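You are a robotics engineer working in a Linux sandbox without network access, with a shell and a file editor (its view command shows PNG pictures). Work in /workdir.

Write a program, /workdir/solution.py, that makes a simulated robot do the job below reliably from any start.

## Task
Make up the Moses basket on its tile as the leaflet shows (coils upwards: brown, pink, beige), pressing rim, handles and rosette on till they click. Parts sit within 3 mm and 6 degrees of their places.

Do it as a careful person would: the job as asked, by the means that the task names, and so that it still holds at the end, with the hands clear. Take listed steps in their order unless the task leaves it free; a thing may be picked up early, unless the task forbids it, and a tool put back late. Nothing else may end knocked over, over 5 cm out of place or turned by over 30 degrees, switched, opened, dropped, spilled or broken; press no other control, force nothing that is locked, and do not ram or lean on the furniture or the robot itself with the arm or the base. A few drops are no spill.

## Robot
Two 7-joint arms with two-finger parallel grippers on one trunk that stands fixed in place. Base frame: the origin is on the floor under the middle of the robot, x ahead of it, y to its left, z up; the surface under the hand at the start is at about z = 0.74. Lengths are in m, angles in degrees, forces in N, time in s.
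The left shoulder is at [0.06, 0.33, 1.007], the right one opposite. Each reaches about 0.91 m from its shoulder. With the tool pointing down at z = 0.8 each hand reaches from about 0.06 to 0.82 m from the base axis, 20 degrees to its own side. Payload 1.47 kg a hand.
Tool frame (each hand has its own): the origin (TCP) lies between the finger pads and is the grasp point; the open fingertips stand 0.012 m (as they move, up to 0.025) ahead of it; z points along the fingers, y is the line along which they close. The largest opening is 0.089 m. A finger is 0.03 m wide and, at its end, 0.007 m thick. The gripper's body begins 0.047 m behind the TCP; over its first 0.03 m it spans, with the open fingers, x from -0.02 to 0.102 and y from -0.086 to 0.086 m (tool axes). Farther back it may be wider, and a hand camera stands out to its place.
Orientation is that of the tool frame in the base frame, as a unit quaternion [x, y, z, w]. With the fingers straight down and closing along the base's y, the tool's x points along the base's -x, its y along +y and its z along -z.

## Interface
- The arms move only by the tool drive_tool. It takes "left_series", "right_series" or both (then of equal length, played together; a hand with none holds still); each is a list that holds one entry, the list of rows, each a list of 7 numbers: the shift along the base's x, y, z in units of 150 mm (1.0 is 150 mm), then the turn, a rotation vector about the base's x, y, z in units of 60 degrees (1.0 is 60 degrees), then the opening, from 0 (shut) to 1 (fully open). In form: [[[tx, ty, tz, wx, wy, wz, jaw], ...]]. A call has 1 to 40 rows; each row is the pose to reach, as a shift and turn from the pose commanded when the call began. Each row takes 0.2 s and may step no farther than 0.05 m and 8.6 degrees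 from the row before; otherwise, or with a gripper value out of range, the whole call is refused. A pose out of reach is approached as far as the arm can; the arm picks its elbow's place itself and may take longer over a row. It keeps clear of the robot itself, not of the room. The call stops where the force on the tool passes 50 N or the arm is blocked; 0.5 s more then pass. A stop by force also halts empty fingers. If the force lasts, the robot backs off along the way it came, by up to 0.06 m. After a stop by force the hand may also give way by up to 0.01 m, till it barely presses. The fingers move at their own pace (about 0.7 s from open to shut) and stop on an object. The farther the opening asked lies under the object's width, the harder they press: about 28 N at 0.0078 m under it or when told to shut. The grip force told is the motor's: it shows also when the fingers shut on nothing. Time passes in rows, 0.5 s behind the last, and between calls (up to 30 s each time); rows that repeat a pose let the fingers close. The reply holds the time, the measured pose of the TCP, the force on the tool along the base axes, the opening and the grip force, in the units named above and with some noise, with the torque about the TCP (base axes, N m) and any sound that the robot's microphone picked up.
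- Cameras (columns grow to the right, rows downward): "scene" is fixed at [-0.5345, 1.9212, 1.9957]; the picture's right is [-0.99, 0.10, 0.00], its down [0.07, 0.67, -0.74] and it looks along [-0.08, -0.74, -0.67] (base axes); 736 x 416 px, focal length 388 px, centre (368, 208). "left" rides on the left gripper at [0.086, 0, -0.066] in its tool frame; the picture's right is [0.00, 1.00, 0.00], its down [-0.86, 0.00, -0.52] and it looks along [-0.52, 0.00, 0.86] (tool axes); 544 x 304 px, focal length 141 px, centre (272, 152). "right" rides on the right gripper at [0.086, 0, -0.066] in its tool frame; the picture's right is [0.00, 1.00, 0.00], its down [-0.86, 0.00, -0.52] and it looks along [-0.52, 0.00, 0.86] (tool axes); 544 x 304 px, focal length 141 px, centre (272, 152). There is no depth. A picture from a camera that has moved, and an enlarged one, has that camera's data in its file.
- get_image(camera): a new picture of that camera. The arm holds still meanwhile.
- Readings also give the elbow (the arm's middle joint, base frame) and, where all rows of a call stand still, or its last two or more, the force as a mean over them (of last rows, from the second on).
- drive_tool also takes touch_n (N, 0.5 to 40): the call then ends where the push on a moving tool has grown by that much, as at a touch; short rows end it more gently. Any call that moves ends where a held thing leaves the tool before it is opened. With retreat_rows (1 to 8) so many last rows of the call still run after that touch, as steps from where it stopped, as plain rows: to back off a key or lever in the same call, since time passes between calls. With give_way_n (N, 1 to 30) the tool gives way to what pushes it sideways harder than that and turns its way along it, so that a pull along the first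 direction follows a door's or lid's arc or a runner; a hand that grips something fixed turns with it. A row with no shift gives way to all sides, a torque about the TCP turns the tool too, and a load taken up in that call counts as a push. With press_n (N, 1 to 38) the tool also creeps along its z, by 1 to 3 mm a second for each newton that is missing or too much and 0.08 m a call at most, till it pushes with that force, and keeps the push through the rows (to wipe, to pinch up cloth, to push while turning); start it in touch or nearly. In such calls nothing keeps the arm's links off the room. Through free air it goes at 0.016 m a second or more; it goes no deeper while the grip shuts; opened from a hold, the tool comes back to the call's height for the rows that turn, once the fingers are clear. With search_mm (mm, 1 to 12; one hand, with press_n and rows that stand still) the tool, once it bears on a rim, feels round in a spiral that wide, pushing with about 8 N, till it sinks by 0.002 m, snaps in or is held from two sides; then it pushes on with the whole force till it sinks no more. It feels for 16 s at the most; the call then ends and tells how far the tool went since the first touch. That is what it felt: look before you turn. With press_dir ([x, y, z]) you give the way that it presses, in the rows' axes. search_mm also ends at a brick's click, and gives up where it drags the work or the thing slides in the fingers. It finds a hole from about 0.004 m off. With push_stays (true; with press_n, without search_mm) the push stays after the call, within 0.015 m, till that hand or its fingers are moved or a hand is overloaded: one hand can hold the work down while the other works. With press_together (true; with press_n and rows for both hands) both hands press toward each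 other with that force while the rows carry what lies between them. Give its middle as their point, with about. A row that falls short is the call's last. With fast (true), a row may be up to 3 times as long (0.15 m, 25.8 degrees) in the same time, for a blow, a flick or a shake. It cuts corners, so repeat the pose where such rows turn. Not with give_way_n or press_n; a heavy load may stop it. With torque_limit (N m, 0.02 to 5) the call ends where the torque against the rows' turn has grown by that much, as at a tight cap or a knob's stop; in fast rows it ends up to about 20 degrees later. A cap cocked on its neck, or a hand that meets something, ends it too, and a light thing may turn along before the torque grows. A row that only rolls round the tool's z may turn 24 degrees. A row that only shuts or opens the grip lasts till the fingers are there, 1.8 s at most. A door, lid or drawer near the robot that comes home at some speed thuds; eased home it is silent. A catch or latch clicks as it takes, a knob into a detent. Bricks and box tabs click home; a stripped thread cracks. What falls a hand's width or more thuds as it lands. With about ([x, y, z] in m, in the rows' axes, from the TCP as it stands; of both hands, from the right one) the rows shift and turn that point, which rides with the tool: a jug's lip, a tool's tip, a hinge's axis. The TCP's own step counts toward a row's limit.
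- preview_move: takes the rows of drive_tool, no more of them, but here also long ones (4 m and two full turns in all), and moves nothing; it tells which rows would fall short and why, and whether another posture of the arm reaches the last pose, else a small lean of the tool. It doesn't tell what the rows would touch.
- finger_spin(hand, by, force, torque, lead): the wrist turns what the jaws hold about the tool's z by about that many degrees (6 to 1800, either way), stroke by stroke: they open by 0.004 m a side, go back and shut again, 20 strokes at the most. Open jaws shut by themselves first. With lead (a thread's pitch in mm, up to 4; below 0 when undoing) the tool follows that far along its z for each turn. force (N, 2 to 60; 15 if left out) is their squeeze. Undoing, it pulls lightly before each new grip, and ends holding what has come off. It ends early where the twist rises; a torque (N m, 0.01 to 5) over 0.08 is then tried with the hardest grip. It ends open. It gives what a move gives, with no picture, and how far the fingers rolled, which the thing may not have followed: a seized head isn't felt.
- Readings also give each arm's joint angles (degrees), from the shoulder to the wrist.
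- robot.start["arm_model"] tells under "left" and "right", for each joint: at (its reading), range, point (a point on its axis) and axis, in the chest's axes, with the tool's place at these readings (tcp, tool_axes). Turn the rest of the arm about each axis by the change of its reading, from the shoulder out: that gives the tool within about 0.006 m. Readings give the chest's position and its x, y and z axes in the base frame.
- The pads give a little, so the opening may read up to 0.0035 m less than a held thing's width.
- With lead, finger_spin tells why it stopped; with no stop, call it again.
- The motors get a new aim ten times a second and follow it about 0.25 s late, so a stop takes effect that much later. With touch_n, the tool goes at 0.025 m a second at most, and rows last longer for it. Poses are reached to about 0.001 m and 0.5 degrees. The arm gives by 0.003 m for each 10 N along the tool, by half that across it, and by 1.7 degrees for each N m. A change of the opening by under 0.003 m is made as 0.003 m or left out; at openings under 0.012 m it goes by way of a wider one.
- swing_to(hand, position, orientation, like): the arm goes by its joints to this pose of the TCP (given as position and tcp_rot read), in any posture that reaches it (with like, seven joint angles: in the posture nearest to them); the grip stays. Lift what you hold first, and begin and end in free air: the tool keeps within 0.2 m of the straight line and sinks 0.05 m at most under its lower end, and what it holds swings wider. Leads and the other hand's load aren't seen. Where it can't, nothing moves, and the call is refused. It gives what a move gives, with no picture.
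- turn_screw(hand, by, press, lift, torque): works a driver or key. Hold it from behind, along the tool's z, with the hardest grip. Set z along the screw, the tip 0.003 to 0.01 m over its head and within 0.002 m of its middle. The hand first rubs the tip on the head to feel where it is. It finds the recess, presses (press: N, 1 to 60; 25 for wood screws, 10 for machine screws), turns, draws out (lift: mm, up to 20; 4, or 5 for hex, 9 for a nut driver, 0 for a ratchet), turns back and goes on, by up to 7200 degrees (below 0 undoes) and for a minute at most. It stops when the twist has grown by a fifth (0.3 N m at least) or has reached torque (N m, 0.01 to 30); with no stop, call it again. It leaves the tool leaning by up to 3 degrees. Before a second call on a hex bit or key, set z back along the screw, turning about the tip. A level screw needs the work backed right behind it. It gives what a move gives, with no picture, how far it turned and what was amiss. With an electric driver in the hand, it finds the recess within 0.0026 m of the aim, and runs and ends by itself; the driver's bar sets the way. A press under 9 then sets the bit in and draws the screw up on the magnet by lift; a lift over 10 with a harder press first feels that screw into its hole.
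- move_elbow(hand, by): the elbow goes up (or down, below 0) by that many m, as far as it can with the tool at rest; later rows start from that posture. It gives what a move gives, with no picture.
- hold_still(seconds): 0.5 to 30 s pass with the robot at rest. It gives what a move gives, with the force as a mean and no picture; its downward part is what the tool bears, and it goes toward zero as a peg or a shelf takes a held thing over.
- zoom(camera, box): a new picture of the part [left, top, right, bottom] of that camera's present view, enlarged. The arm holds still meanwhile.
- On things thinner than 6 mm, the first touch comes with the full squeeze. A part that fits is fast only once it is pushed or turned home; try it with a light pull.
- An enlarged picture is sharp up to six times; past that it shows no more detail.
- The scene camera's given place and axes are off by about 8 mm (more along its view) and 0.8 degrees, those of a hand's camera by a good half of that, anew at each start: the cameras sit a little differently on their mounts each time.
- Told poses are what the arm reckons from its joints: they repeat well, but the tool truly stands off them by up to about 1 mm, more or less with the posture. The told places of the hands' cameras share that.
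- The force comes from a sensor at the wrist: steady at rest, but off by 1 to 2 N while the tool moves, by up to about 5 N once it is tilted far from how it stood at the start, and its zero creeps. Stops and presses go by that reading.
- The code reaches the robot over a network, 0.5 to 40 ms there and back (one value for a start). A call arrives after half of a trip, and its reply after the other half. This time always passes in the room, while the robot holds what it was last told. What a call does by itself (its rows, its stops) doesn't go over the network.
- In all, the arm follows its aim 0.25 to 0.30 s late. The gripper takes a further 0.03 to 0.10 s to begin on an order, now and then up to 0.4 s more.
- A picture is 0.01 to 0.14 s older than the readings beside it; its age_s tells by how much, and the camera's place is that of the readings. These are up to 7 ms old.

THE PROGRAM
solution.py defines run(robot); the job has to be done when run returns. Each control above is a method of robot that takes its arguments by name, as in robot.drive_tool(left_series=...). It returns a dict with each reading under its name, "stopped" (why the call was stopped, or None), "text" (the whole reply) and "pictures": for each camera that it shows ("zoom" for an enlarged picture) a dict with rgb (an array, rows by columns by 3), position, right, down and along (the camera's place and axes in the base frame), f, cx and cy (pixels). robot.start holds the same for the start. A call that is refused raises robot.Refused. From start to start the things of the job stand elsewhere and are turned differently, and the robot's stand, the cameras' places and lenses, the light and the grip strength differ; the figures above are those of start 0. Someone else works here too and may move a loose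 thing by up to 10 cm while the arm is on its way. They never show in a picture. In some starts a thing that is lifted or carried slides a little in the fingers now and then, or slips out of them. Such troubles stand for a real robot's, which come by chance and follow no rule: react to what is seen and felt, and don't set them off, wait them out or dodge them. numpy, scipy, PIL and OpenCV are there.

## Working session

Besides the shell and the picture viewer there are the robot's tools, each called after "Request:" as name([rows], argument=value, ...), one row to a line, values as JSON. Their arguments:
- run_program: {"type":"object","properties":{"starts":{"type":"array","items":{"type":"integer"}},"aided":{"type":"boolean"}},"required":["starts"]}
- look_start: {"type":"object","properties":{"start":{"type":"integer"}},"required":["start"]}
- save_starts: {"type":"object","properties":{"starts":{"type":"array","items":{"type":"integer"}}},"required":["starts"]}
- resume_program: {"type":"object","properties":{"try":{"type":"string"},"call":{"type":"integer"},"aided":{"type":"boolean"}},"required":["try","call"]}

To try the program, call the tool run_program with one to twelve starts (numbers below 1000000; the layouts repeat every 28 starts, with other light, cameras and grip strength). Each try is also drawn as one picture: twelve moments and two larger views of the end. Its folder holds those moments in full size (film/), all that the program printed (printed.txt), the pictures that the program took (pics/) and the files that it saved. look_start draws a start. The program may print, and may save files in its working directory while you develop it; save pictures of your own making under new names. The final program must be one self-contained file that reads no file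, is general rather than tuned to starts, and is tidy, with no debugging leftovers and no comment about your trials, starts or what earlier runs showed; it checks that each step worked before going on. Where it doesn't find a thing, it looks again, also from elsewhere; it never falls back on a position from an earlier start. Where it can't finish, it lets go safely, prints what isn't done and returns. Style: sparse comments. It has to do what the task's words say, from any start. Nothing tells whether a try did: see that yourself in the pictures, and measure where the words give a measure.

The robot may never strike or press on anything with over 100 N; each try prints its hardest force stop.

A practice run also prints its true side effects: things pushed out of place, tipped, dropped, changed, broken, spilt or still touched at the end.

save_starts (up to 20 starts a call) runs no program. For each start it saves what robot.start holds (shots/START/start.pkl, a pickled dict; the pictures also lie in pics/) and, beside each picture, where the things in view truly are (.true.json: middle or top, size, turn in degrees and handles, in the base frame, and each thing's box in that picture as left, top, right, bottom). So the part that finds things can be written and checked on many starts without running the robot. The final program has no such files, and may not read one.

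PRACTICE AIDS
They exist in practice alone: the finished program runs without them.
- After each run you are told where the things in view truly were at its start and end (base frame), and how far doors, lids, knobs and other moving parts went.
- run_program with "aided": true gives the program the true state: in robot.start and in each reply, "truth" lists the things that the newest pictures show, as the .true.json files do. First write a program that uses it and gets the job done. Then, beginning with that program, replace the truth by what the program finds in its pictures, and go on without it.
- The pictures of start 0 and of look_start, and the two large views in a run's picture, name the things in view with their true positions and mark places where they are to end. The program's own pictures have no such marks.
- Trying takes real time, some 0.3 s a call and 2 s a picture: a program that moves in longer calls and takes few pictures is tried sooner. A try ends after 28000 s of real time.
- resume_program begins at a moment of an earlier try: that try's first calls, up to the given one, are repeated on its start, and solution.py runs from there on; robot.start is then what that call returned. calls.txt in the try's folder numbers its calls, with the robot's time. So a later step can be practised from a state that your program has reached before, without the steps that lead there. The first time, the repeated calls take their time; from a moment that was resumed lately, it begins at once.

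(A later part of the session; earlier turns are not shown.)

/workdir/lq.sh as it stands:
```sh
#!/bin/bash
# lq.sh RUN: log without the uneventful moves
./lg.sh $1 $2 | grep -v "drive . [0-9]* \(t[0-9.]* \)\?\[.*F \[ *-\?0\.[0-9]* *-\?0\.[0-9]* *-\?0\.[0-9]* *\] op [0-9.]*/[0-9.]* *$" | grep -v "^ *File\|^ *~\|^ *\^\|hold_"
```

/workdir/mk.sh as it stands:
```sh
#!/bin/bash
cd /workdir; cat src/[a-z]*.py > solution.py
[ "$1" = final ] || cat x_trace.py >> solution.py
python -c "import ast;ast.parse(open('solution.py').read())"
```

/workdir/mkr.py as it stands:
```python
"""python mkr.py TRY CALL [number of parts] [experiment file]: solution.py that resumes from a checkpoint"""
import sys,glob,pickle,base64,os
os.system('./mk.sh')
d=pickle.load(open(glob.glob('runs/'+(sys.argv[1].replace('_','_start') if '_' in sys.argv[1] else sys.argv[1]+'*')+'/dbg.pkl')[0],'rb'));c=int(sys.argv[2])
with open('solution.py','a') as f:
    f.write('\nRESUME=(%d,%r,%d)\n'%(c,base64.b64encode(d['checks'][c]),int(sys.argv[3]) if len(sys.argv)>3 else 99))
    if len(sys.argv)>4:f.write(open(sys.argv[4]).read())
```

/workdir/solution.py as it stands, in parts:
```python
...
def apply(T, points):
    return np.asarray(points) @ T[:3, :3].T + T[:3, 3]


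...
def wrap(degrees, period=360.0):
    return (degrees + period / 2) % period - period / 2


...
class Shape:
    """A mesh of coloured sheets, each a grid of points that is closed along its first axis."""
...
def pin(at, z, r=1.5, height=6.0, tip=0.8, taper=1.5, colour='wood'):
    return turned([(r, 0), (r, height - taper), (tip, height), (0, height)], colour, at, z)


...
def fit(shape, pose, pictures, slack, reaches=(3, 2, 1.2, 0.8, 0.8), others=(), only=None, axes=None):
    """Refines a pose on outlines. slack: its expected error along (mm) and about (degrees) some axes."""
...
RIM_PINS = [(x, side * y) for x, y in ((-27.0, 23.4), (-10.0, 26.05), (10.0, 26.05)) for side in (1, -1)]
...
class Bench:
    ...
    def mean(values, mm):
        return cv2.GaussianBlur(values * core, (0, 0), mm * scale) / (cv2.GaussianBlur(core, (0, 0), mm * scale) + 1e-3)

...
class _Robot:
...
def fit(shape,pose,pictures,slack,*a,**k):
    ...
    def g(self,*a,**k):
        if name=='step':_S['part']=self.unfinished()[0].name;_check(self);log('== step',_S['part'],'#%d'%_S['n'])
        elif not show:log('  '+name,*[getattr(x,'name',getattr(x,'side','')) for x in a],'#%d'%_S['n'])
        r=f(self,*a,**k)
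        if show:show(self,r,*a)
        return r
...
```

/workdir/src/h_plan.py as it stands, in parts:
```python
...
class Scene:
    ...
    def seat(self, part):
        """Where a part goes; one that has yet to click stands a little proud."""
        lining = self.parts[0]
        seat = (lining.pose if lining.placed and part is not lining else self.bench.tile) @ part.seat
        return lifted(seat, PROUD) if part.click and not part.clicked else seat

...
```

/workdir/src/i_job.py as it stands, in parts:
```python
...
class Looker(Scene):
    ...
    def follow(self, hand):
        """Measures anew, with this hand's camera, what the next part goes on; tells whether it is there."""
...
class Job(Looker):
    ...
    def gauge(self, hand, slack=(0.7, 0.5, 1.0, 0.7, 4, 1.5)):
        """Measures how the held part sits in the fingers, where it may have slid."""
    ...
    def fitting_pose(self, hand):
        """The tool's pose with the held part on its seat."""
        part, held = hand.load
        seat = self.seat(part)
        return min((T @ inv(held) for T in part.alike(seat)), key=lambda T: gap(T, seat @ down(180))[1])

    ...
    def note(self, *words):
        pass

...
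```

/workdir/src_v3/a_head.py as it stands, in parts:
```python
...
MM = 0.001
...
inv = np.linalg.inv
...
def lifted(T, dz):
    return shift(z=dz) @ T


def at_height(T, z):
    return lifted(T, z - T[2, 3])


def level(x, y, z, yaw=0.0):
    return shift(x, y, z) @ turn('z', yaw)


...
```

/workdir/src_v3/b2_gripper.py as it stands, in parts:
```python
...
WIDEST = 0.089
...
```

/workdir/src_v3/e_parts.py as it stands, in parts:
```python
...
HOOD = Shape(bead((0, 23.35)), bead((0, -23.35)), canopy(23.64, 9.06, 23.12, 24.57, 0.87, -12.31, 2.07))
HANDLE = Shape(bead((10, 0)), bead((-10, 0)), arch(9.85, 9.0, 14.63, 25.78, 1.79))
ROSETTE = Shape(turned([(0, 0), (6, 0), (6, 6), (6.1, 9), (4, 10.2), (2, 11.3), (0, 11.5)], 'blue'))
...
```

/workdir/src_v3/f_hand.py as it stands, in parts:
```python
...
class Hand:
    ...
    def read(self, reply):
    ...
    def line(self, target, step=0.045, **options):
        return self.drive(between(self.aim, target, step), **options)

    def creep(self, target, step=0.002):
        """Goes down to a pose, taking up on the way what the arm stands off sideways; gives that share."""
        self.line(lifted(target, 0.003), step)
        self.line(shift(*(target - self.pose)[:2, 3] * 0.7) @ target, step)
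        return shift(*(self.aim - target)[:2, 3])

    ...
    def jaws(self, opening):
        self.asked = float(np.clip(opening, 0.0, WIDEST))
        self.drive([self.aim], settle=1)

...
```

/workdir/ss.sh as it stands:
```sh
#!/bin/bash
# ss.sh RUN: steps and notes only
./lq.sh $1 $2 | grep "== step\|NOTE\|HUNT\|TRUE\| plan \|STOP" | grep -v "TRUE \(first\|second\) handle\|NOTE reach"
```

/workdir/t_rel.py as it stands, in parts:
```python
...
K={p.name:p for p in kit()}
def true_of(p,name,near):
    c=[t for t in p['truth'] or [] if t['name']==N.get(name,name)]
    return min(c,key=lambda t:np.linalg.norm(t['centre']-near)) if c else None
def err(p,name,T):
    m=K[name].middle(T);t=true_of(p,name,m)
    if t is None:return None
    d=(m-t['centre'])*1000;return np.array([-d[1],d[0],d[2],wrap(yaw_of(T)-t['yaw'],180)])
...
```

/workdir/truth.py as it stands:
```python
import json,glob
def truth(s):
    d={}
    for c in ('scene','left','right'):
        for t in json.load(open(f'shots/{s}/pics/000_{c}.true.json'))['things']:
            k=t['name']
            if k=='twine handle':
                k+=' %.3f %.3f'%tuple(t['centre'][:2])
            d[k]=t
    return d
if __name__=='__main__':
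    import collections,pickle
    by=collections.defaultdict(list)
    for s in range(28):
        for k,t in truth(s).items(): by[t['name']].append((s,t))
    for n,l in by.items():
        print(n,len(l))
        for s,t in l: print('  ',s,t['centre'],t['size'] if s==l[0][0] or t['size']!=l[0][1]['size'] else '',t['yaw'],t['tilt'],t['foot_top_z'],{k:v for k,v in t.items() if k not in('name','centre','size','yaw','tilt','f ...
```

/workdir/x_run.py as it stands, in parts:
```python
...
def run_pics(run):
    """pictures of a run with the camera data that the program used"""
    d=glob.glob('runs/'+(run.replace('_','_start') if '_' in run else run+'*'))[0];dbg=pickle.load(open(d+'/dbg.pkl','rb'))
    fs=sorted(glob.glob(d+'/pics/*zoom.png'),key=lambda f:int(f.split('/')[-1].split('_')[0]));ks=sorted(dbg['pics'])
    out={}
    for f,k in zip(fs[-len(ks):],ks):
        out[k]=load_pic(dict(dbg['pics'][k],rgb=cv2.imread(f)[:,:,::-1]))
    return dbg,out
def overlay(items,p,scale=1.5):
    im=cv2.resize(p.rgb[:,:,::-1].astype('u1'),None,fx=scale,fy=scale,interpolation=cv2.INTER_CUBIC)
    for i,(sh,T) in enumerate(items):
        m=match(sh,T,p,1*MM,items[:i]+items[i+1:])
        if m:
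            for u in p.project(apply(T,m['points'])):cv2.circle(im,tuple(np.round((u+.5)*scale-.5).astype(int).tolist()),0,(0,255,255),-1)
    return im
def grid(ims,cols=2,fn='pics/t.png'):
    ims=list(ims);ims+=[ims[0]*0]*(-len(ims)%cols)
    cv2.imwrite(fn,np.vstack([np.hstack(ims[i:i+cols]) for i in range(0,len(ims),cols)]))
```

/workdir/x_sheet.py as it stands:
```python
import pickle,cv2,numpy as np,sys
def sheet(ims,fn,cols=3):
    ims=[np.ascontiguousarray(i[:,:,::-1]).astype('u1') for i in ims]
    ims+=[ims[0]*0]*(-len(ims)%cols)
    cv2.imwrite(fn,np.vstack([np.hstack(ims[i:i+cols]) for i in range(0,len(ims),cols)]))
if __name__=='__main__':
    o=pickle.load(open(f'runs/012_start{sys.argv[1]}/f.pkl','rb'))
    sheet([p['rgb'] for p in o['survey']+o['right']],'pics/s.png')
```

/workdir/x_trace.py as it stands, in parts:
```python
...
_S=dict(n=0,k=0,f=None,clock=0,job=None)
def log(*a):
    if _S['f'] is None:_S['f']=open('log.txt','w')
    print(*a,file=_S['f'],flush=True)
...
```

View /workdir/pics/t.png

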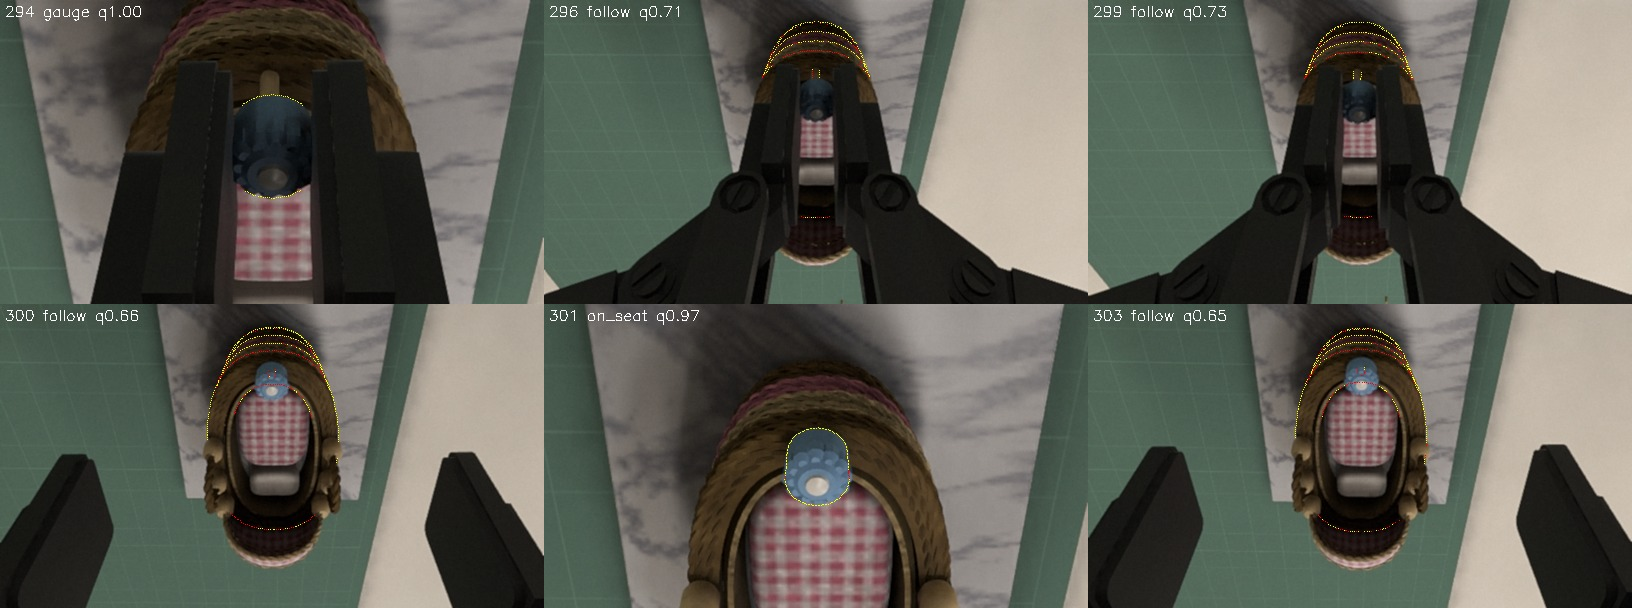

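```bash
cd /workdir && cat x_run.py t_rel.py | head -80; sed -n 1,86p src/c_shapes.py
```

```text
from x_lib import *
import json
def run_pics(run):
    """pictures of a run with the camera data that the program used"""
    d=glob.glob('runs/'+(run.replace('_','_start') if '_' in run else run+'*'))[0];dbg=pickle.load(open(d+'/dbg.pkl','rb'))
    fs=sorted(glob.glob(d+'/pics/*zoom.png'),key=lambda f:int(f.split('/')[-1].split('_')[0]));ks=sorted(dbg['pics'])
    out={}
    for f,k in zip(fs[-len(ks):],ks):
        out[k]=load_pic(dict(dbg['pics'][k],rgb=cv2.imread(f)[:,:,::-1]))
    return dbg,out
def overlay(items,p,scale=1.5):
    im=cv2.resize(p.rgb[:,:,::-1].astype('u1'),None,fx=scale,fy=scale,interpolation=cv2.INTER_CUBIC)
    for i,(sh,T) in enumerate(items):
        m=match(sh,T,p,1*MM,items[:i]+items[i+1:])
        if m:
            for u in p.project(apply(T,m['points'])):cv2.circle(im,tuple(np.round((u+.5)*scale-.5).astype(int).tolist()),0,(0,255,255),-1)
    return im
def grid(ims,cols=2,fn='pics/t.png'):
    ims=list(ims);ims+=[ims[0]*0]*(-len(ims)%cols)
    cv2.imwrite(fn,np.vstack([np.hstack(ims[i:i+cols]) for i in range(0,len(ims),cols)]))
# errors of gauge / follow / inspect fits against truth, in the tile's frame
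import sys,glob,pickle,collections
from solution import *
from x_run import run_pics
N={'lining':'hessian lining','brown coil':'brown twine coil','pink coil':'pink twine coil','beige coil':'beige twine coil','rim':'pinned rim','mattress':'oval mattress','quilt':'gingham quilt','pillow':'tiny pillow','hood':'gingham hood','first handle':'twine handle','second handle':'twine handle','rosette':'ribbon rosette'}
K={p.name:p for p in kit()}
def true_of(p,name,near):
    c=[t for t in p['truth'] or [] if t['name']==N.get(name,name)]
    return min(c,key=lambda t:np.linalg.norm(t['centre']-near)) if c else None
def err(p,name,T):
    m=K[name].middle(T);t=true_of(p,name,m)
    if t is None:return None
    d=(m-t['centre'])*1000;return np.array([-d[1],d[0],d[2],wrap(yaw_of(T)-t['yaw'],180)])
if __name__=='__main__':
  np.set_printoptions(precision=1,suppress=True,linewidth=200)
  R=collections.defaultdict(list)
  for f in sorted(glob.glob('runs/%s_start*/dbg.pkl'%sys.argv[1])):
    d=pickle.load(open(f,'rb'));F=d['fits'];last=None
    for k,v in F.items():
        p=d['pics'][v['pics'][-1]];name=v['name']
        if v['who']=='gauge':
            if last is None or last[0]!=v['pics'][-1] or v['q']>max(last[2]+.1,.65) or name in('hood','first handle','second handle') and v['q']>.6 and F[k-2]['who']=='gauge' and F[k-2]['pics']==v['pics']:last=(v['pics'][-1],err(p,name,v['T']),v['q'])
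        if v['who']=='follow' and name!='lining' and v['q']>.3:
            e=err(p,'rim' if v['T'][2,3]>.78 else 'lining',v['T'])
            if e is None or abs(e[:2]).max()>5:continue
            if F[k-1]['who']=='gauge':
                if last[1] is not None and abs(last[1][:2]).max()<5:R[name+' held'].append(np.r_[last[1],last[2]]);R[name+' base'].append(np.r_[e,v['q']]);R[name+' REL'].append(np.r_[last[1]-e,0])
        if v['who']=='inspect' and v['q']>.3:
            e=err(p,name,v['T'])
            if e is not None and abs(e[:3]).max()<4:R[name+' inspect'].append(np.r_[e,v['q']])
  for n in K:
    for w in('held','base','REL','inspect'):
        a=np.array(R[n+' '+w])
        if len(a):print('%-22s'%(n+' '+w),len(a),'mean',a.mean(0),'sd',a.std(0),'x',a[:,0] if w=='REL' else '','y' if w=='REL' else '',a[:,1] if w=='REL' else '')
# ---------------------------------------------------------------- shapes (given in mm)

class Shape:
    """A mesh of coloured sheets, each a grid of points that is closed along its first axis."""

    def __init__(self, *sheets):
        points, quads, edges, colours = [], [], [], []
        for grid, colour in sheets:
            n, m = grid.shape[:2]
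            index = len(points) + np.arange(n * m).reshape(n, m)
            after, before = np.roll(index, -1, 0), np.roll(index, 1, 0)
            closed = np.allclose(grid[:, 0], grid[:, -1])
            up = np.r_[1:m, 1 if closed else m - 2]
            under = np.r_[m - 2 if closed else 1, 0:m - 1]
            quads.append(np.stack([index[:, :-1], after[:, :-1], after[:, 1:], index[:, 1:]], -1))
            round_ = np.stack([index, after, index[:, up], after[:, up],
                               index[:, under], after[:, under]], -1)
            along = np.stack([a[:, s] for a in (index, after, before)
                              for s in (np.s_[:-1], np.s_[1:])], -1)
            edges += [round_[:, :m - closed], along]
            points += list(grid.reshape(-1, 3) * MM)
            colours += list(np.broadcast_to(colour, (n, m)).ravel())
        self.points, self.colours = np.array(points), np.array(colours)
        self.quads = np.vstack([q.reshape(-1, 4) for q in quads])
        self.edges = np.vstack([e.reshape(-1, 6) for e in edges])
        self.low, self.high = self.points.min(0), self.points.max(0)
        self.middle = (self.low + self.high) / 2
        self.radius = np.linalg.norm(self.points - self.middle, axis=1).max()
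        self.cloud = self.sprinkle(max(0.8 * MM, self.radius / 65))

    def squashed(self, share):
        shape = copy.copy(self)
        shape.points = self.points * (1, share, 1)
        return shape

    def sprinkle(self, spacing):
        """Points all over the surface."""
        cloud = []
        for a, b, c, d in self.points[self.quads]:
            n, m = (int(np.linalg.norm(side, axis=1).max() / spacing) + 1
                    for side in ([b - a, c - d], [d - a, c - b]))
            s, t = np.mgrid[0:n + 1, 0:m + 1].reshape(2, -1, 1) / np.reshape([n, m], (2, 1, 1))
            cloud.append((a + s * (b - a)) * (1 - t) + (d + s * (c - d)) * t)
        cloud = np.vstack(cloud)
        return cloud[np.unique(np.round(cloud / spacing), axis=0, return_index=True)[1]]


def joined(bodies):
    """Several shapes, each with its pose, as one shape in the pose of the last."""
    whole, frame, shapes = copy.copy(bodies[-1][0]), bodies[-1][1], [shape for shape, _ in bodies]
    starts = np.cumsum([0] + [len(shape.points) for shape in shapes])
    whole.points = np.vstack([apply(inv(frame) @ pose, shape.points) for shape, pose in bodies])
    whole.quads = np.vstack([shape.quads + start for shape, start in zip(shapes, starts)])
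    whole.edges = np.vstack([shape.edges + start for shape, start in zip(shapes, starts)])
    whole.colours = np.concatenate([shape.colours for shape in shapes])
    return whole, frame


def oval(profile, colour, power=2.0, at=(0, 0), count=48):
    """Superellipses with the half axes and heights of a profile."""
    t = np.linspace(0, 2 * np.pi, count, endpoint=False)
    c, s = np.cos(t), np.sin(t)
    r = (np.abs(c) ** power + np.abs(s) ** power) ** (-1 / power)
    return np.stack([np.stack([at[0] + a * r * c, at[1] + b * r * s, z + 0 * t], -1)
                     for a, b, z in profile], 1), colour


def turned(profile, colour, at=(0, 0), z=0.0):
    return oval([(r, r, z + h) for r, h in profile], colour, at=at, count=16)


def ring(a, b, a_in, b_in, height, power, edge, colour):
    return oval([(a_in, b_in, 0), (a - edge, b - edge, 0), (a, b, edge), (a, b, height - edge),
                 (a - edge, b - edge, height), (a_in, b_in, height), (a_in, b_in, 0)], colour, power)


def cushion(a, b, height, power, edge, colour):
    return oval([(0, 0, 0), (a - edge, b - edge, 0), (a, b, edge), (a, b, height - edge),
                 (a - 0.3 * edge, b - 0.3 * edge, height - 0.3 * edge), (a - edge, b - edge, height),
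                 (a / 2, b / 2, height), (0, 0, height)], colour, power)


def pin(at, z, r=1.5, height=6.0, tip=0.8, taper=1.5, colour='wood'):
    return turned([(r, 0), (r, height - taper), (tip, height), (0, height)], colour, at, z)
```

```bash
cd /workdir && python t_rel.py 029 | cut -c1-330 | tail -28; cat x_lib.py | head -30
```

```text
mattress held          11 mean [ 0.4 -0.3  0.4  0.2  1. ] sd [0.7 0.7 0.5 0.2 0.1] x   
mattress base          11 mean [ 0.2 -0.1  0.3 -0.   0.7] sd [0.7 0.7 0.3 0.3 0. ] x   
mattress REL           11 mean [ 0.2 -0.1  0.2  0.2  0. ] sd [0.5 0.6 0.3 0.4 0. ] x [ 0.  -0.3 -0.4  0.1  0.6  0.  -0.5  0.6  0.1  0.8  1.1] y [-0.9 -0.7  0.4  0.2 -0.9 -0.1  0.6 -0.4 -0.5 -0.   0.9]
mattress inspect       11 mean [ 0.2 -0.4  0.  -0.2  0.9] sd [0.7 0.8 0.6 0.5 0. ] x   
quilt held             10 mean [ 0.2 -0.1  0.8  0.2  1. ] sd [0.7 1.  0.5 0.3 0.1] x   
quilt base             10 mean [0.2 0.1 0.3 0.  0.8] sd [0.7 0.9 0.3 0.3 0. ] x   
quilt REL              10 mean [-0.  -0.2  0.5  0.1  0. ] sd [0.4 0.4 0.4 0.4 0. ] x [-0.3 -0.3 -0.6  0.5  0.6 -0.3 -0.2  0.4 -0.   0.1] y [-0.1 -0.6  0.4  0.3 -0.2 -0.2 -0.2 -0.9 -0.3 -0. ]
quilt inspect          12 mean [-0.3 -0.7  1.7  0.2  0.7] sd [0.8 0.7 1.2 0.5 0.1] x   
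pillow held            10 mean [ 0.6 -0.   0.6 -0.2  1. ] sd [0.8 0.9 0.5 0.6 0. ] x   
pillow base            10 mean [0.5 0.  0.3 0.1 0.9] sd [0.5 0.9 0.3 0.3 0. ] x   
pillow REL             10 mean [ 0.1 -0.   0.3 -0.3  0. ] sd [0.4 0.4 0.4 0.7 0. ] x [ 0.3 -0.2 -0.5  0.3  0.2 -0.1  0.3  0.6  0.9 -0.4] y [-0.4 -0.5  0.7  0.   0.6 -0.2  0.1 -0.4  0.3 -0.6]
pillow inspect         12 mean [ 0.1 -0.6  0.5 -0.2  0.8] sd [0.7 0.8 0.7 0.7 0. ] x   
hood held              22 mean [-1.2  0.2 -0.2  0.1  0.9] sd [1.4 0.6 0.7 0.9 0.1] x   
hood base              22 mean [0.3 0.  0.3 0.  0.9] sd [0.6 0.8 0.2 0.3 0. ] x   
hood REL               22 mean [-1.4  0.1 -0.5  0.1  0. ] sd [1.1 0.5 0.8 0.9 0. ] x [-2.1 -3.  -3.  -3.7 -1.9 -1.2 -1.9 -2.7  0.5 -0.4 -1.2 -0.3 -0.9 -0.5 -2.  -1.1 -1.9 -0.6 -1.9 -1.3 -0.1 -0.6] y [-0.4  0.4  0.   0.4  0.  -0.1  0.   0.2 -0.4  0.6  0.4  0.3  0.   0.6  0.8 -0.1  0.8 -0.8 -0.5  0.6  0.7 -0.4]
hood inspect           9 mean [ 0.2 -0.1  0.6 -0.3  0.8] sd [1.  0.8 1.  0.6 0.1] x   
first handle held      10 mean [ 0.6 -0.2 -0.2 -0.1  0.8] sd [0.7 0.6 1.3 0.3 0.3] x   
first handle base      10 mean [ 0.9 -0.1  0.2  0.2  0.7] sd [0.8 0.6 0.2 0.3 0. ] x   
first handle REL       10 mean [-0.3 -0.  -0.4 -0.3  0. ] sd [0.8 0.4 1.3 0.3 0. ] x [-0.7  0.1 -1.4 -1.7  0.4  1.1 -1.1  0.3 -0.3 -0.2] y [ 0.1  0.3 -0.8  0.1  0.2  0.3 -0.3 -0.1 -0.8  0.5]
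first handle inspect   8 mean [ 0.8 -0.3  1.4 -0.1  0.8] sd [0.7 0.9 0.6 0.1 0. ] x   
second handle held     10 mean [ 0.2 -0.  -0.2  0.1  0.9] sd [0.9 0.7 0.5 0.5 0.1] x   
second handle base     10 mean [ 0.6 -0.2  0.2  0.1  0.7] sd [0.6 0.9 0.3 0.3 0. ] x   
second handle REL      10 mean [-0.3  0.2 -0.4  0.   0. ] sd [0.6 0.5 0.5 0.4 0. ] x [-0.7  0.3 -0.6 -0.3 -0.7 -0.9 -1.4 -0.5  0.5  0.8] y [ 0.7  0.3  0.7  0.3  0.6  0.2 -0.4 -0.5  0.4 -0.5]
second handle inspect  8 mean [ 1.  -0.1  1.1  0.2  0.8] sd [0.7 1.  0.4 0.3 0. ] x   
rosette held           20 mean [ -0.9  -0.3   0.2 -15.4   1. ] sd [ 1.   0.6  1.1 53.6  0.2] x   
rosette base           20 mean [ 0.4 -0.3  0.2 -0.3  0.7] sd [0.8 0.9 0.2 0.7 0. ] x   
rosette REL            20 mean [ -1.3   0.    0.1 -15.1   0. ] sd [ 1.   0.5  1.1 53.5  0. ] x [-1.9 -2.1 -2.1 -2.1 -3.   0.5  0.6 -1.2 -0.8  0.2 -1.7 -1.  -1.8 -1.5 -2.1 -2.6 -1.  -0.2 -1.  -1.5] y [ 0.  -0.   0.5 -0.5 -0.5 -0.5  0.2  0.3 -0.4  0.3 -1.   0.6  0.3  0.6  0.4  0.6 -0.3 -0.4 -0.3  0.3]
rosette inspect        14 mean [ 0.2 -0.3  1.3 18.2  1. ] sd [ 0.6  0.8  0.6 59.6  0. ] x   
import glob,pickle,sys,time
exec(''.join(open(f).read() for f in sorted(glob.glob('/workdir/src/[a-e]*.py'))))
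np.set_printoptions(precision=2,suppress=True,linewidth=170)
from truth import truth
from x_sheet import sheet
def load_pic(d):
    p=Picture.__new__(Picture);p.__dict__.update(d);p.rgb=p.rgb.astype(np.float32);return p
def load_pic(d,cast=np.zeros(3)):
    p=Picture.__new__(Picture);p.__dict__.update(d);p.rgb=p.rgb.astype(np.float32)
    p.tints={}
    if 'cast' not in d:p.cast=colour_cast(p.rgb,cast)
    return p
N={'lining':'hessian lining','brown coil':'brown twine coil','pink coil':'pink twine coil','beige coil':'beige twine coil','rim':'pinned rim','mattress':'oval mattress','quilt':'gingham quilt','pillow':'tiny pillow','hood':'gingham hood','first handle':'twine handle','second handle':'twine handle','rosette':'ribbon rosette'}
```

```bash
cd /workdir && cat > x_e2.py <<'E'
_lower=Job.lower
def _exp(j,hand,target):
    part=hand.load[0]
    if part.shape not in(HOOD,HANDLE,ROSETTE) or getattr(part,'tested',0):return _lower(j,hand,target)
    part.tested=1;seat=j.seat(part)
    if part.shape is not HANDLE:hand.jaws(hand.grip.width-.007)
    for x,y,yaw in [(0,0,0),(1.5,0,0),(-1.5,0,0),(0,1.5,0),(0,-1.5,0),(0,0,2),(1,1,-2),(-2.5,0,0),(0,0,4),(2.5,1,0)]:
        T=seat@level(x*MM,y*MM,0,yaw)@inv(seat)@target
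        start=lifted(T,part.entry+.002)
        arrived=hand.line(hand.creep(start)@lifted(T,.002),MM,touch_n=2.0)
        off=lambda:((inv(seat)@hand.pose@hand.load[1])[:3,3]*1000).round(1)
        a=off()
        if a[2]<part.entry*1000-2.5:log('EXP',part.name,(x,y,yaw),'direct',a)
        else:
            t0=_S['clock']
            hand.read(hand.robot.drive_tool(**{hand.side+'_series':[[[0,0,0,0,0,0,float(hand.asked/WIDEST)]]*2]},press_n=5,search_mm=3))
            log('EXP',part.name,(x,y,yaw),'touch',a,'->',off(),'t %.1f'%(_S['clock']-t0),hand.force,hand.snapped,[l for l in hand.reply['text'].split('\n') if l.strip() and not l.startswith(('left_','right_','chest','clock'))])
            hand.aim=hand.pose
            if hand.snapped:return None
        hand.line(at_height(hand.aim,start[2,3]+.004),.002)
        j.gauge(hand);j.follow(hand);j.note('short',0);seat=j.seat(part);target=j.fitting_pose(hand)
    return _lower(j,hand,target)
Job.lower=_exp
E
./ss.sh 029_1 | grep "== step hood"; ./ss.sh 029_13 | grep "== step hood"; python mkr.py 029_1 $(./ss.sh 029_1 | grep "== step hood" | tail -1 | sed 's/.*#//') 99 x_e2.py
```

```text
== step hood #417
== step hood #413
```

Request:
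resume_program(try="029_start1", call=417, aided=true)

```text
start 1: the program ran to its end; ended at 2838 s after 1070 calls; force stops 0; side effects: none; picture: runs/030_start1/film.png
truly, at the start (base frame, m): hessian lining middle [0.574, 0.068, 0.768], turned 14.0 degrees; brown twine coil middle [0.42, -0.262, 0.744], turned 97.0 degrees; pink twine coil middle [0.675, 0.045, 0.753], turned -90.0 degrees; beige twine coil middle [0.67, -0.305, 0.753], turned -90.0 degrees; oval mattress middle [0.794, 0.093, 0.758], turned 127.0 degrees; tiny pillow middle [0.63, 0.159, 0.754], turned 149.0 degrees; gingham quilt middle [0.8, -0.159, 0.753], turned 61.0 degrees; gingham hood middle [0.731, -0.374, 0.765], turned -15.0 degrees; pinned rim middle [0.739, -0.077, 0.756], turned -164.0 degrees; twine handle middle [0.596, 0.013, 0.752], turned -173.0 degrees; twine handle middle [0.56, -0.385, 0.752], turned -147.0 degrees; small marble tile middle [0.6, -0.13, 0.756], turned -90.0 degrees; green project board middle [0.685, -0.13, 0.747], turned -90.0 degrees
truly, at the end (base frame, m): hessian lining middle [0.614, -0.15, 0.781], turned -89.0 degrees; brown twine coil middle [0.612, -0.149, 0.771], turned -89.0 degrees; pink twine coil middle [0.614, -0.149, 0.78], turned 91.0 degrees; beige twine coil middle [0.615, -0.149, 0.789], turned 91.0 degrees; oval mattress middle [0.612, -0.149, 0.776], turned -89.0 degrees; tiny pillow middle [0.612, -0.125, 0.791], turned -84.0 degrees; gingham quilt middle [0.614, -0.155, 0.79], turned -86.0 degrees; gingham hood middle [0.618, -0.112, 0.819], turned -88.0 degrees; pinned rim middle [0.616, -0.15, 0.802], turned -89.0 degrees; twine handle middle [0.644, -0.149, 0.814], turned 92.0 degrees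; twine handle middle [0.567, -0.144, 0.773], turned -92.0 degrees
Not done the second handle was not found
```

```bash
cd /workdir && grep "EXP\|TROUBLE\|== step" runs/030_start1/log.txt | sed 's/the tool went/went/; s/  */ /g' | cut -c1-330 | head -60
```

```text
== step hood #417
EXP hood (0, 0, 0) direct [0. 0.2 2. ]
EXP hood (1.5, 0, 0) touch [1.9 0.3 6.8] -> [ 9.8 -0.4 2.5] t 17.2 [-2.7 2.1 5.9] False ["right joints allow a turn about the tool's z of: [100.0, -310.0]", 'the right tool went since the first touch: [-0.001, -0.0081, -0.0045]']
EXP hood (-1.5, 0, 0) direct [-0.9 0. 2.1]
EXP hood (0, 1.5, 0) touch [-0.2 1.6 5.9] -> [ 0.6 -4.7 1.4] t 12.6 [0.8 1.2 1.5] False ["right joints allow a turn about the tool's z of: [100.0, -320.0]", 'the right tool went since the first touch: [-0.007, -0.0008, -0.0045]', 'stopped in row 2 (right hand): it sank and bears again, or is held from two sides; the commanded po
EXP hood (0, -1.5, 0) touch [ 0.1 -1. 5.7] -> [-1.6 1.6 0.2] t 6.4 [0.8 0.9 1.3] False ["right joints allow a turn about the tool's z of: [90.0, -320.0]", 'the right tool went since the first touch: [0.0025, 0.0016, -0.0054]', 'stopped in row 2 (right hand): it sank and bears again, or is held from two sides; the commanded pose 
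EXP hood (0, 0, 2) touch [0.1 0.2 5.4] -> [-1.8 -0.8 0.2] t 6.5 [1.2 0.5 1.3] False ["right joints allow a turn about the tool's z of: [90.0, -320.0]", 'the right tool went since the first touch: [-0.0017, 0.002, -0.0054]', 'stopped in row 2 (right hand): it sank and bears again, or is held from two sides; the commanded pose is 
EXP hood (1, 1, -2) touch [1.7 1.1 5.7] -> [ 0.3 -0.4 0.1] t 16.7 [1.3 1. 2.1] False ["right joints allow a turn about the tool's z of: [90.0, -320.0]", 'the right tool went since the first touch: [-0.0019, 0.0009, -0.0054]', 'stopped in row 2 (right hand): it sank and bears again, or is held from two sides; the commanded pose i
EXP hood (-2.5, 0, 0) touch [-2.8 0.2 6.2] -> [-1. -0.4 0.4] t 4.7 [1.1 1.3 2.6] False ["right joints allow a turn about the tool's z of: [90.0, -320.0]", 'the right tool went since the first touch: [-0.0007, -0.0017, -0.0058]', 'stopped in row 2 (right hand): it sank and bears again, or is held from two sides; the commanded pos
EXP hood (0, 0, 4) touch [-0.5 0.4 6.2] -> [-0.2 -3.1 4.8] t 17.2 [ 0.2 -1. 5.6] False ["right joints allow a turn about the tool's z of: [100.0, -310.0]", 'the right tool went since the first touch: [-0.0041, -0.0003, -0.0011]']
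EXP hood (2.5, 1, 0) touch [1.8 1.5 5.6] -> [ 9.1 -0.3 1.7] t 17.1 [0.3 0.3 1.1] False ["right joints allow a turn about the tool's z of: [100.0, -310.0]", 'the right tool went since the first touch: [0.0, -0.0071, -0.0039]', 'stopped in row 2 (right hand): it sank and bears again, or is held from two sides; the commanded pose i
 NOTE TROUBLE the basket has moved
== step hood #528
== step first handle #598
EXP first handle (0, 0, 0) touch [-0.2 0.1 2.4] -> [ 1.1 0.8 -0. ] t 17.4 [0.6 3. 4.9] False ["right joints allow a turn about the tool's z of: [60.0, -320.0]", 'the right tool went since the first touch: [0.0005, -0.0013, 0.0]']
EXP first handle (1.5, 0, 0) touch [2.8 1. 5. ] -> [ 6.9 0.6 -1.1] t 7.2 [0. 0.6 1.2] False ["right joints allow a turn about the tool's z of: [60.0, -320.0]", 'the right tool went since the first touch: [-0.0008, -0.0037, -0.0059]', 'stopped in row 2 (right hand): it sank and bears again, or is held from two sides; the commande
EXP first handle (-1.5, 0, 0) touch [-1.4 0.4 5.2] -> [ 2.5 -0.2 0.8] t 17.1 [2. 5.9 6.1] False ["right joints allow a turn about the tool's z of: [60.0, -320.0]", 'the right tool went since the first touch: [-0.0022, -0.0047, -0.0042]']
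EXP first handle (0, 1.5, 0) touch [1.4 2.2 5. ] -> [-1.5 -2.2 -0.1] t 8.3 [ 0.2 -0.2 1.5] False ["right joints allow a turn about the tool's z of: [60.0, -320.0]", 'the right tool went since the first touch: [-0.0037, 0.0032, -0.0048]', 'stopped in row 2 (right hand): it sank and bears again, or is held from two sides; the comm
EXP first handle (0, -1.5, 0) touch [ 0.1 -1.4 5. ] -> [ 0.4 -4. -0.9] t 11.5 [0. 0.9 1. ] False ["right joints allow a turn about the tool's z of: [60.0, -320.0]", 'the right tool went since the first touch: [-0.0039, -0.0002, -0.0057]', 'stopped in row 2 (right hand): it sank and bears again, or is held from two sides; the com
EXP first handle (0, 0, 2) touch [-0.5 0.4 3.7] -> [ 1. 1.9 -0.1] t 17.6 [-0.1 2.1 4. ] False ["right joints allow a turn about the tool's z of: [60.0, -320.0]", 'the right tool went since the first touch: [0.001, -0.002, -0.0002]']
EXP first handle (1, 1, -2) touch [1.8 1.1 5. ] -> [1.6 0.5 4.6] t 17.1 [ 0.4 -1.2 5.1] False ["right joints allow a turn about the tool's z of: [60.0, -320.0]", 'the right tool went since the first touch: [-0.0011, 0.0005, -0.0001]']
EXP first handle (-2.5, 0, 0) touch [-3.2 0.1 5. ] -> [-7.4 -1.3 -1. ] t 8.6 [0.2 0.5 0.4] False ["right joints allow a turn about the tool's z of: [60.0, -320.0]", 'the right tool went since the first touch: [-0.0016, 0.0047, -0.0059]', 'stopped in row 2 (right hand): it sank and bears again, or is held from two sides; the comm
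EXP first handle (0, 0, 4) touch [0.5 0.6 4.8] -> [-1.6 0.5 0. ] t 6.3 [-0.1 -0.3 2.5] False ["right joints allow a turn about the tool's z of: [70.0, -320.0]", 'the right tool went since the first touch: [-0.0006, 0.0021, -0.0048]', 'stopped in row 2 (right hand): it sank and bears again, or is held from two sides; the commande
EXP first handle (2.5, 1, 0) touch [2.8 1.4 5.1] -> [-1.4 0.7 0.1] t 8.8 [-0.2 -0.3 2. ] False ["right joints allow a turn about the tool's z of: [70.0, -320.0]", 'the right tool went since the first touch: [-0.0013, 0.0044, -0.0047]', 'stopped in row 2 (right hand): it sank and bears again, or is held from two sides; the comman
== step second handle #725
EXP second handle (0, 0, 0) touch [-0.2 0. 5.1] -> [ 5.3 0.1 -1. ] t 11.5 [-0.3 -0.6 1.5] False ["left joints allow a turn about the tool's z of: [140.0, -240.0]", 'the left tool went since the first touch: [-0.0006, -0.0047, -0.006]', 'stopped in row 2 (left hand): it sank and bears again, or is held from two sides; the command
EXP second handle (1.5, 0, 0) touch [1.7 0.2 4.9] -> [ 3.5 2.8 -1.1] t 6.9 [-0.1 -0.9 1.7] False ["left joints allow a turn about the tool's z of: [140.0, -240.0]", 'the left tool went since the first touch: [0.0024, -0.002, -0.006]', 'stopped in row 2 (left hand): it sank and bears again, or is held from two sides; the commande
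EXP second handle (-1.5, 0, 0) touch [-1.2 0.5 3.7] -> [-2.2 -5.4 -0.5] t 17.5 [-0.1 -0.1 5.5] False ["left joints allow a turn about the tool's z of: [140.0, -240.0]", 'the left tool went since the first touch: [-0.0061, 0.0017, -0.0006]']
EXP second handle (0, 1.5, 0) direct [-0.5 1. -2.1]
EXP second handle (0, -1.5, 0) direct [-0.1 -2. -1.1]
EXP second handle (0, 0, 2) touch [-0.2 0. 2.2] -> [ 7.1 -1.5 -8. ] t 12.3 [-0.8 -0.3 2.8] False ["left joints allow a turn about the tool's z of: [140.0, -230.0]", 'the left tool went since the first touch: [-0.002, -0.0059, -0.0054]', 'heard: pop', 'stopped in row 2 (left hand): it sank and bears again, or is held from two sid
EXP second handle (1, 1, -2) touch [1.6 1.3 9.3] -> [ 0.1 -4. 0.9] t 4.9 [-0.3 -0.6 2.6] False ["left joints allow a turn about the tool's z of: [140.0, -240.0]", 'the left tool went since the first touch: [-0.0041, 0.0012, -0.008]', 'stopped in row 2 (left hand): it sank and bears again, or is held from two sides; the commanded
EXP second handle (-2.5, 0, 0) touch [-1.9 -0. 7.8] -> [-3.1 2.2 6. ] t 17.2 [-1. -0.1 7.4] False ["left joints allow a turn about the tool's z of: [140.0, -240.0]", 'the left tool went since the first touch: [0.0025, 0.0007, -0.0016]']
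EXP second handle (0, 0, 4) touch [0.8 0.1 6. ] -> [-1.3 4.7 0.8] t 17.1 [-0.1 0.6 6.2] False ["left joints allow a turn about the tool's z of: [140.0, -240.0]", 'the left tool went since the first touch: [0.0048, 0.0017, -0.005]']
EXP second handle (2.5, 1, 0) touch [2.1 0.9 5.4] -> [ 4.4 -5.4 0. ] t 17.1 [-1.3 -2.3 6.3] False ["left joints allow a turn about the tool's z of: [140.0, -240.0]", 'the left tool went since the first touch: [-0.0068, -0.0012, -0.0055]']
 NOTE TROUBLE the second handle is not on its seat
== step second handle #839
== step second handle #875
 NOTE TROUBLE the basket has moved
== step second handle #916
 NOTE TROUBLE the second handle is not on its seat
== step second handle #959
 NOTE TROUBLE the second handle lay where it could not be gripped
== step second handle #988
 NOTE TROUBLE the basket has moved
== step second handle #1044
 NOTE TROUBLE the second handle is not on its seat
== step second handle #1088
== step second handle #1122
 NOTE TROUBLE the basket has moved
== step second handle #1162
 NOTE TROUBLE the second handle is not on its seat
== step second handle #1205
 NOTE TROUBLE the second handle was not found
== step second handle #1275
 NOTE TROUBLE the second handle was not found
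== step second handle #1345
 NOTE TROUBLE the second handle was not found
== step second handle #1415
 NOTE TROUBLE the second handle was not found
```

```bash
cd /workdir && ./mk.sh final && cat > t_pin.py <<'E'
import sys,glob,pickle,collections
from solution import *
from x_run import run_pics,overlay,grid
from t_rel import err,K,true_of
np.set_printoptions(precision=1,suppress=True,linewidth=200)
R=collections.defaultdict(list);ims=[]
for f in sorted(glob.glob('runs/029_start*/dbg.pkl')):
    run='029_'+f.split('start')[1].split('/')[0]
    d,P=run_pics(run);F=d['fits']
    for k,v in F.items():
        name=v['name']
        if v['who']=='follow' and name in('hood','first handle','second handle','rosette') and F[k-1]['who']=='gauge':
            n=F[k-1]['pics'][-1];g=[F[i] for i in range(k-3,k) if F[i]['who']=='gauge' and F[i]['pics'][-1]==n]
            T=g[0]['T'] if g[1]['q']<max(g[0]['q']+.1,.65) else g[1]['T']
            if len(g)>2 and g[2]['q']>.6:T=g[2]['T']
            p=P[n];part=K[name];e=err(d['pics'][n],name,T)
            if e is None or abs(e[:2]).max()>5:continue
            rim=v['T'];others=[(part.shape,T)]+[(K[q].shape,rim@inv(K['rim'].seat)@K[q].seat) for q in list(K)[:list(K).index(name)] if q!='rim']
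            mine=[a for a in RIM_PINS if np.hypot(*(np.array(a)-part.seat[:2,3]/MM))<(24 if name=='hood' else 11) and (name!='hood' or a[0]==-27)]
            sh=Shape(*[pin(a,7.2) for a in mine])
            T2,q=fit(sh,rim,[p],(1.5,1.5,.01,.01,.01,1),(2,1.2,.8,.8),others)
            t=true_of(d['pics'][n],'rim',rim[:3,3]);TT=level(*t['centre'][:2],rim[2,3],wrap(t['yaw']+90,180)-90)
            at=np.r_[part.seat[:2,3],0]
            def off(A):
                x=(apply(A,at)-apply(TT,at))*1000;return np.array([-x[1],x[0]])
            tilt=true_of(d['pics'][n],name,T[:3,3])['tilt']
            R[name.split()[-1]].append(np.r_[e[:2],off(rim),off(T2),e[:2]-off(rim),e[:2]-off(T2),q*10,tilt])
            if len(R[name.split()[-1]])%5==1 and len(ims)<12:ims.append(overlay([(sh,T2),(part.shape,T)],p,1))
for n,a in R.items():
    a=np.array(a);print(n,len(a),'held, follow, pins, rel follow, rel pins, q');print(' mean',a.mean(0));print(' sd  ',a.std(0))
grid(ims,3)
E
python t_pin.py
```

```text
hood 22 held, follow, pins, rel follow, rel pins, q
 mean [-1.2  0.2  0.3 -0.  -0.3  0.  -1.4  0.2 -0.9  0.1  8.6  2.8]
 sd   [1.4 0.6 0.6 0.8 0.7 0.8 1.1 0.4 1.  0.5 0.4 2.7]
handle 20 held, follow, pins, rel follow, rel pins, q
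 mean [ 0.4 -0.1  0.7 -0.2  0.3 -0.2 -0.3  0.1  0.1  0.1  8.9  0.2]
 sd   [0.9 0.6 0.7 0.8 0.8 0.7 0.8 0.5 0.8 0.4 3.  0.4]
rosette 20 held, follow, pins, rel follow, rel pins, q
 mean [-0.9 -0.3  0.4 -0.6 -0.2 -0.4 -1.3  0.2 -0.7  0.1  9.5  0.7]
 sd   [1.  0.6 0.8 1.  0.8 0.8 1.  0.6 1.  0.4 2.2 0.6]
```

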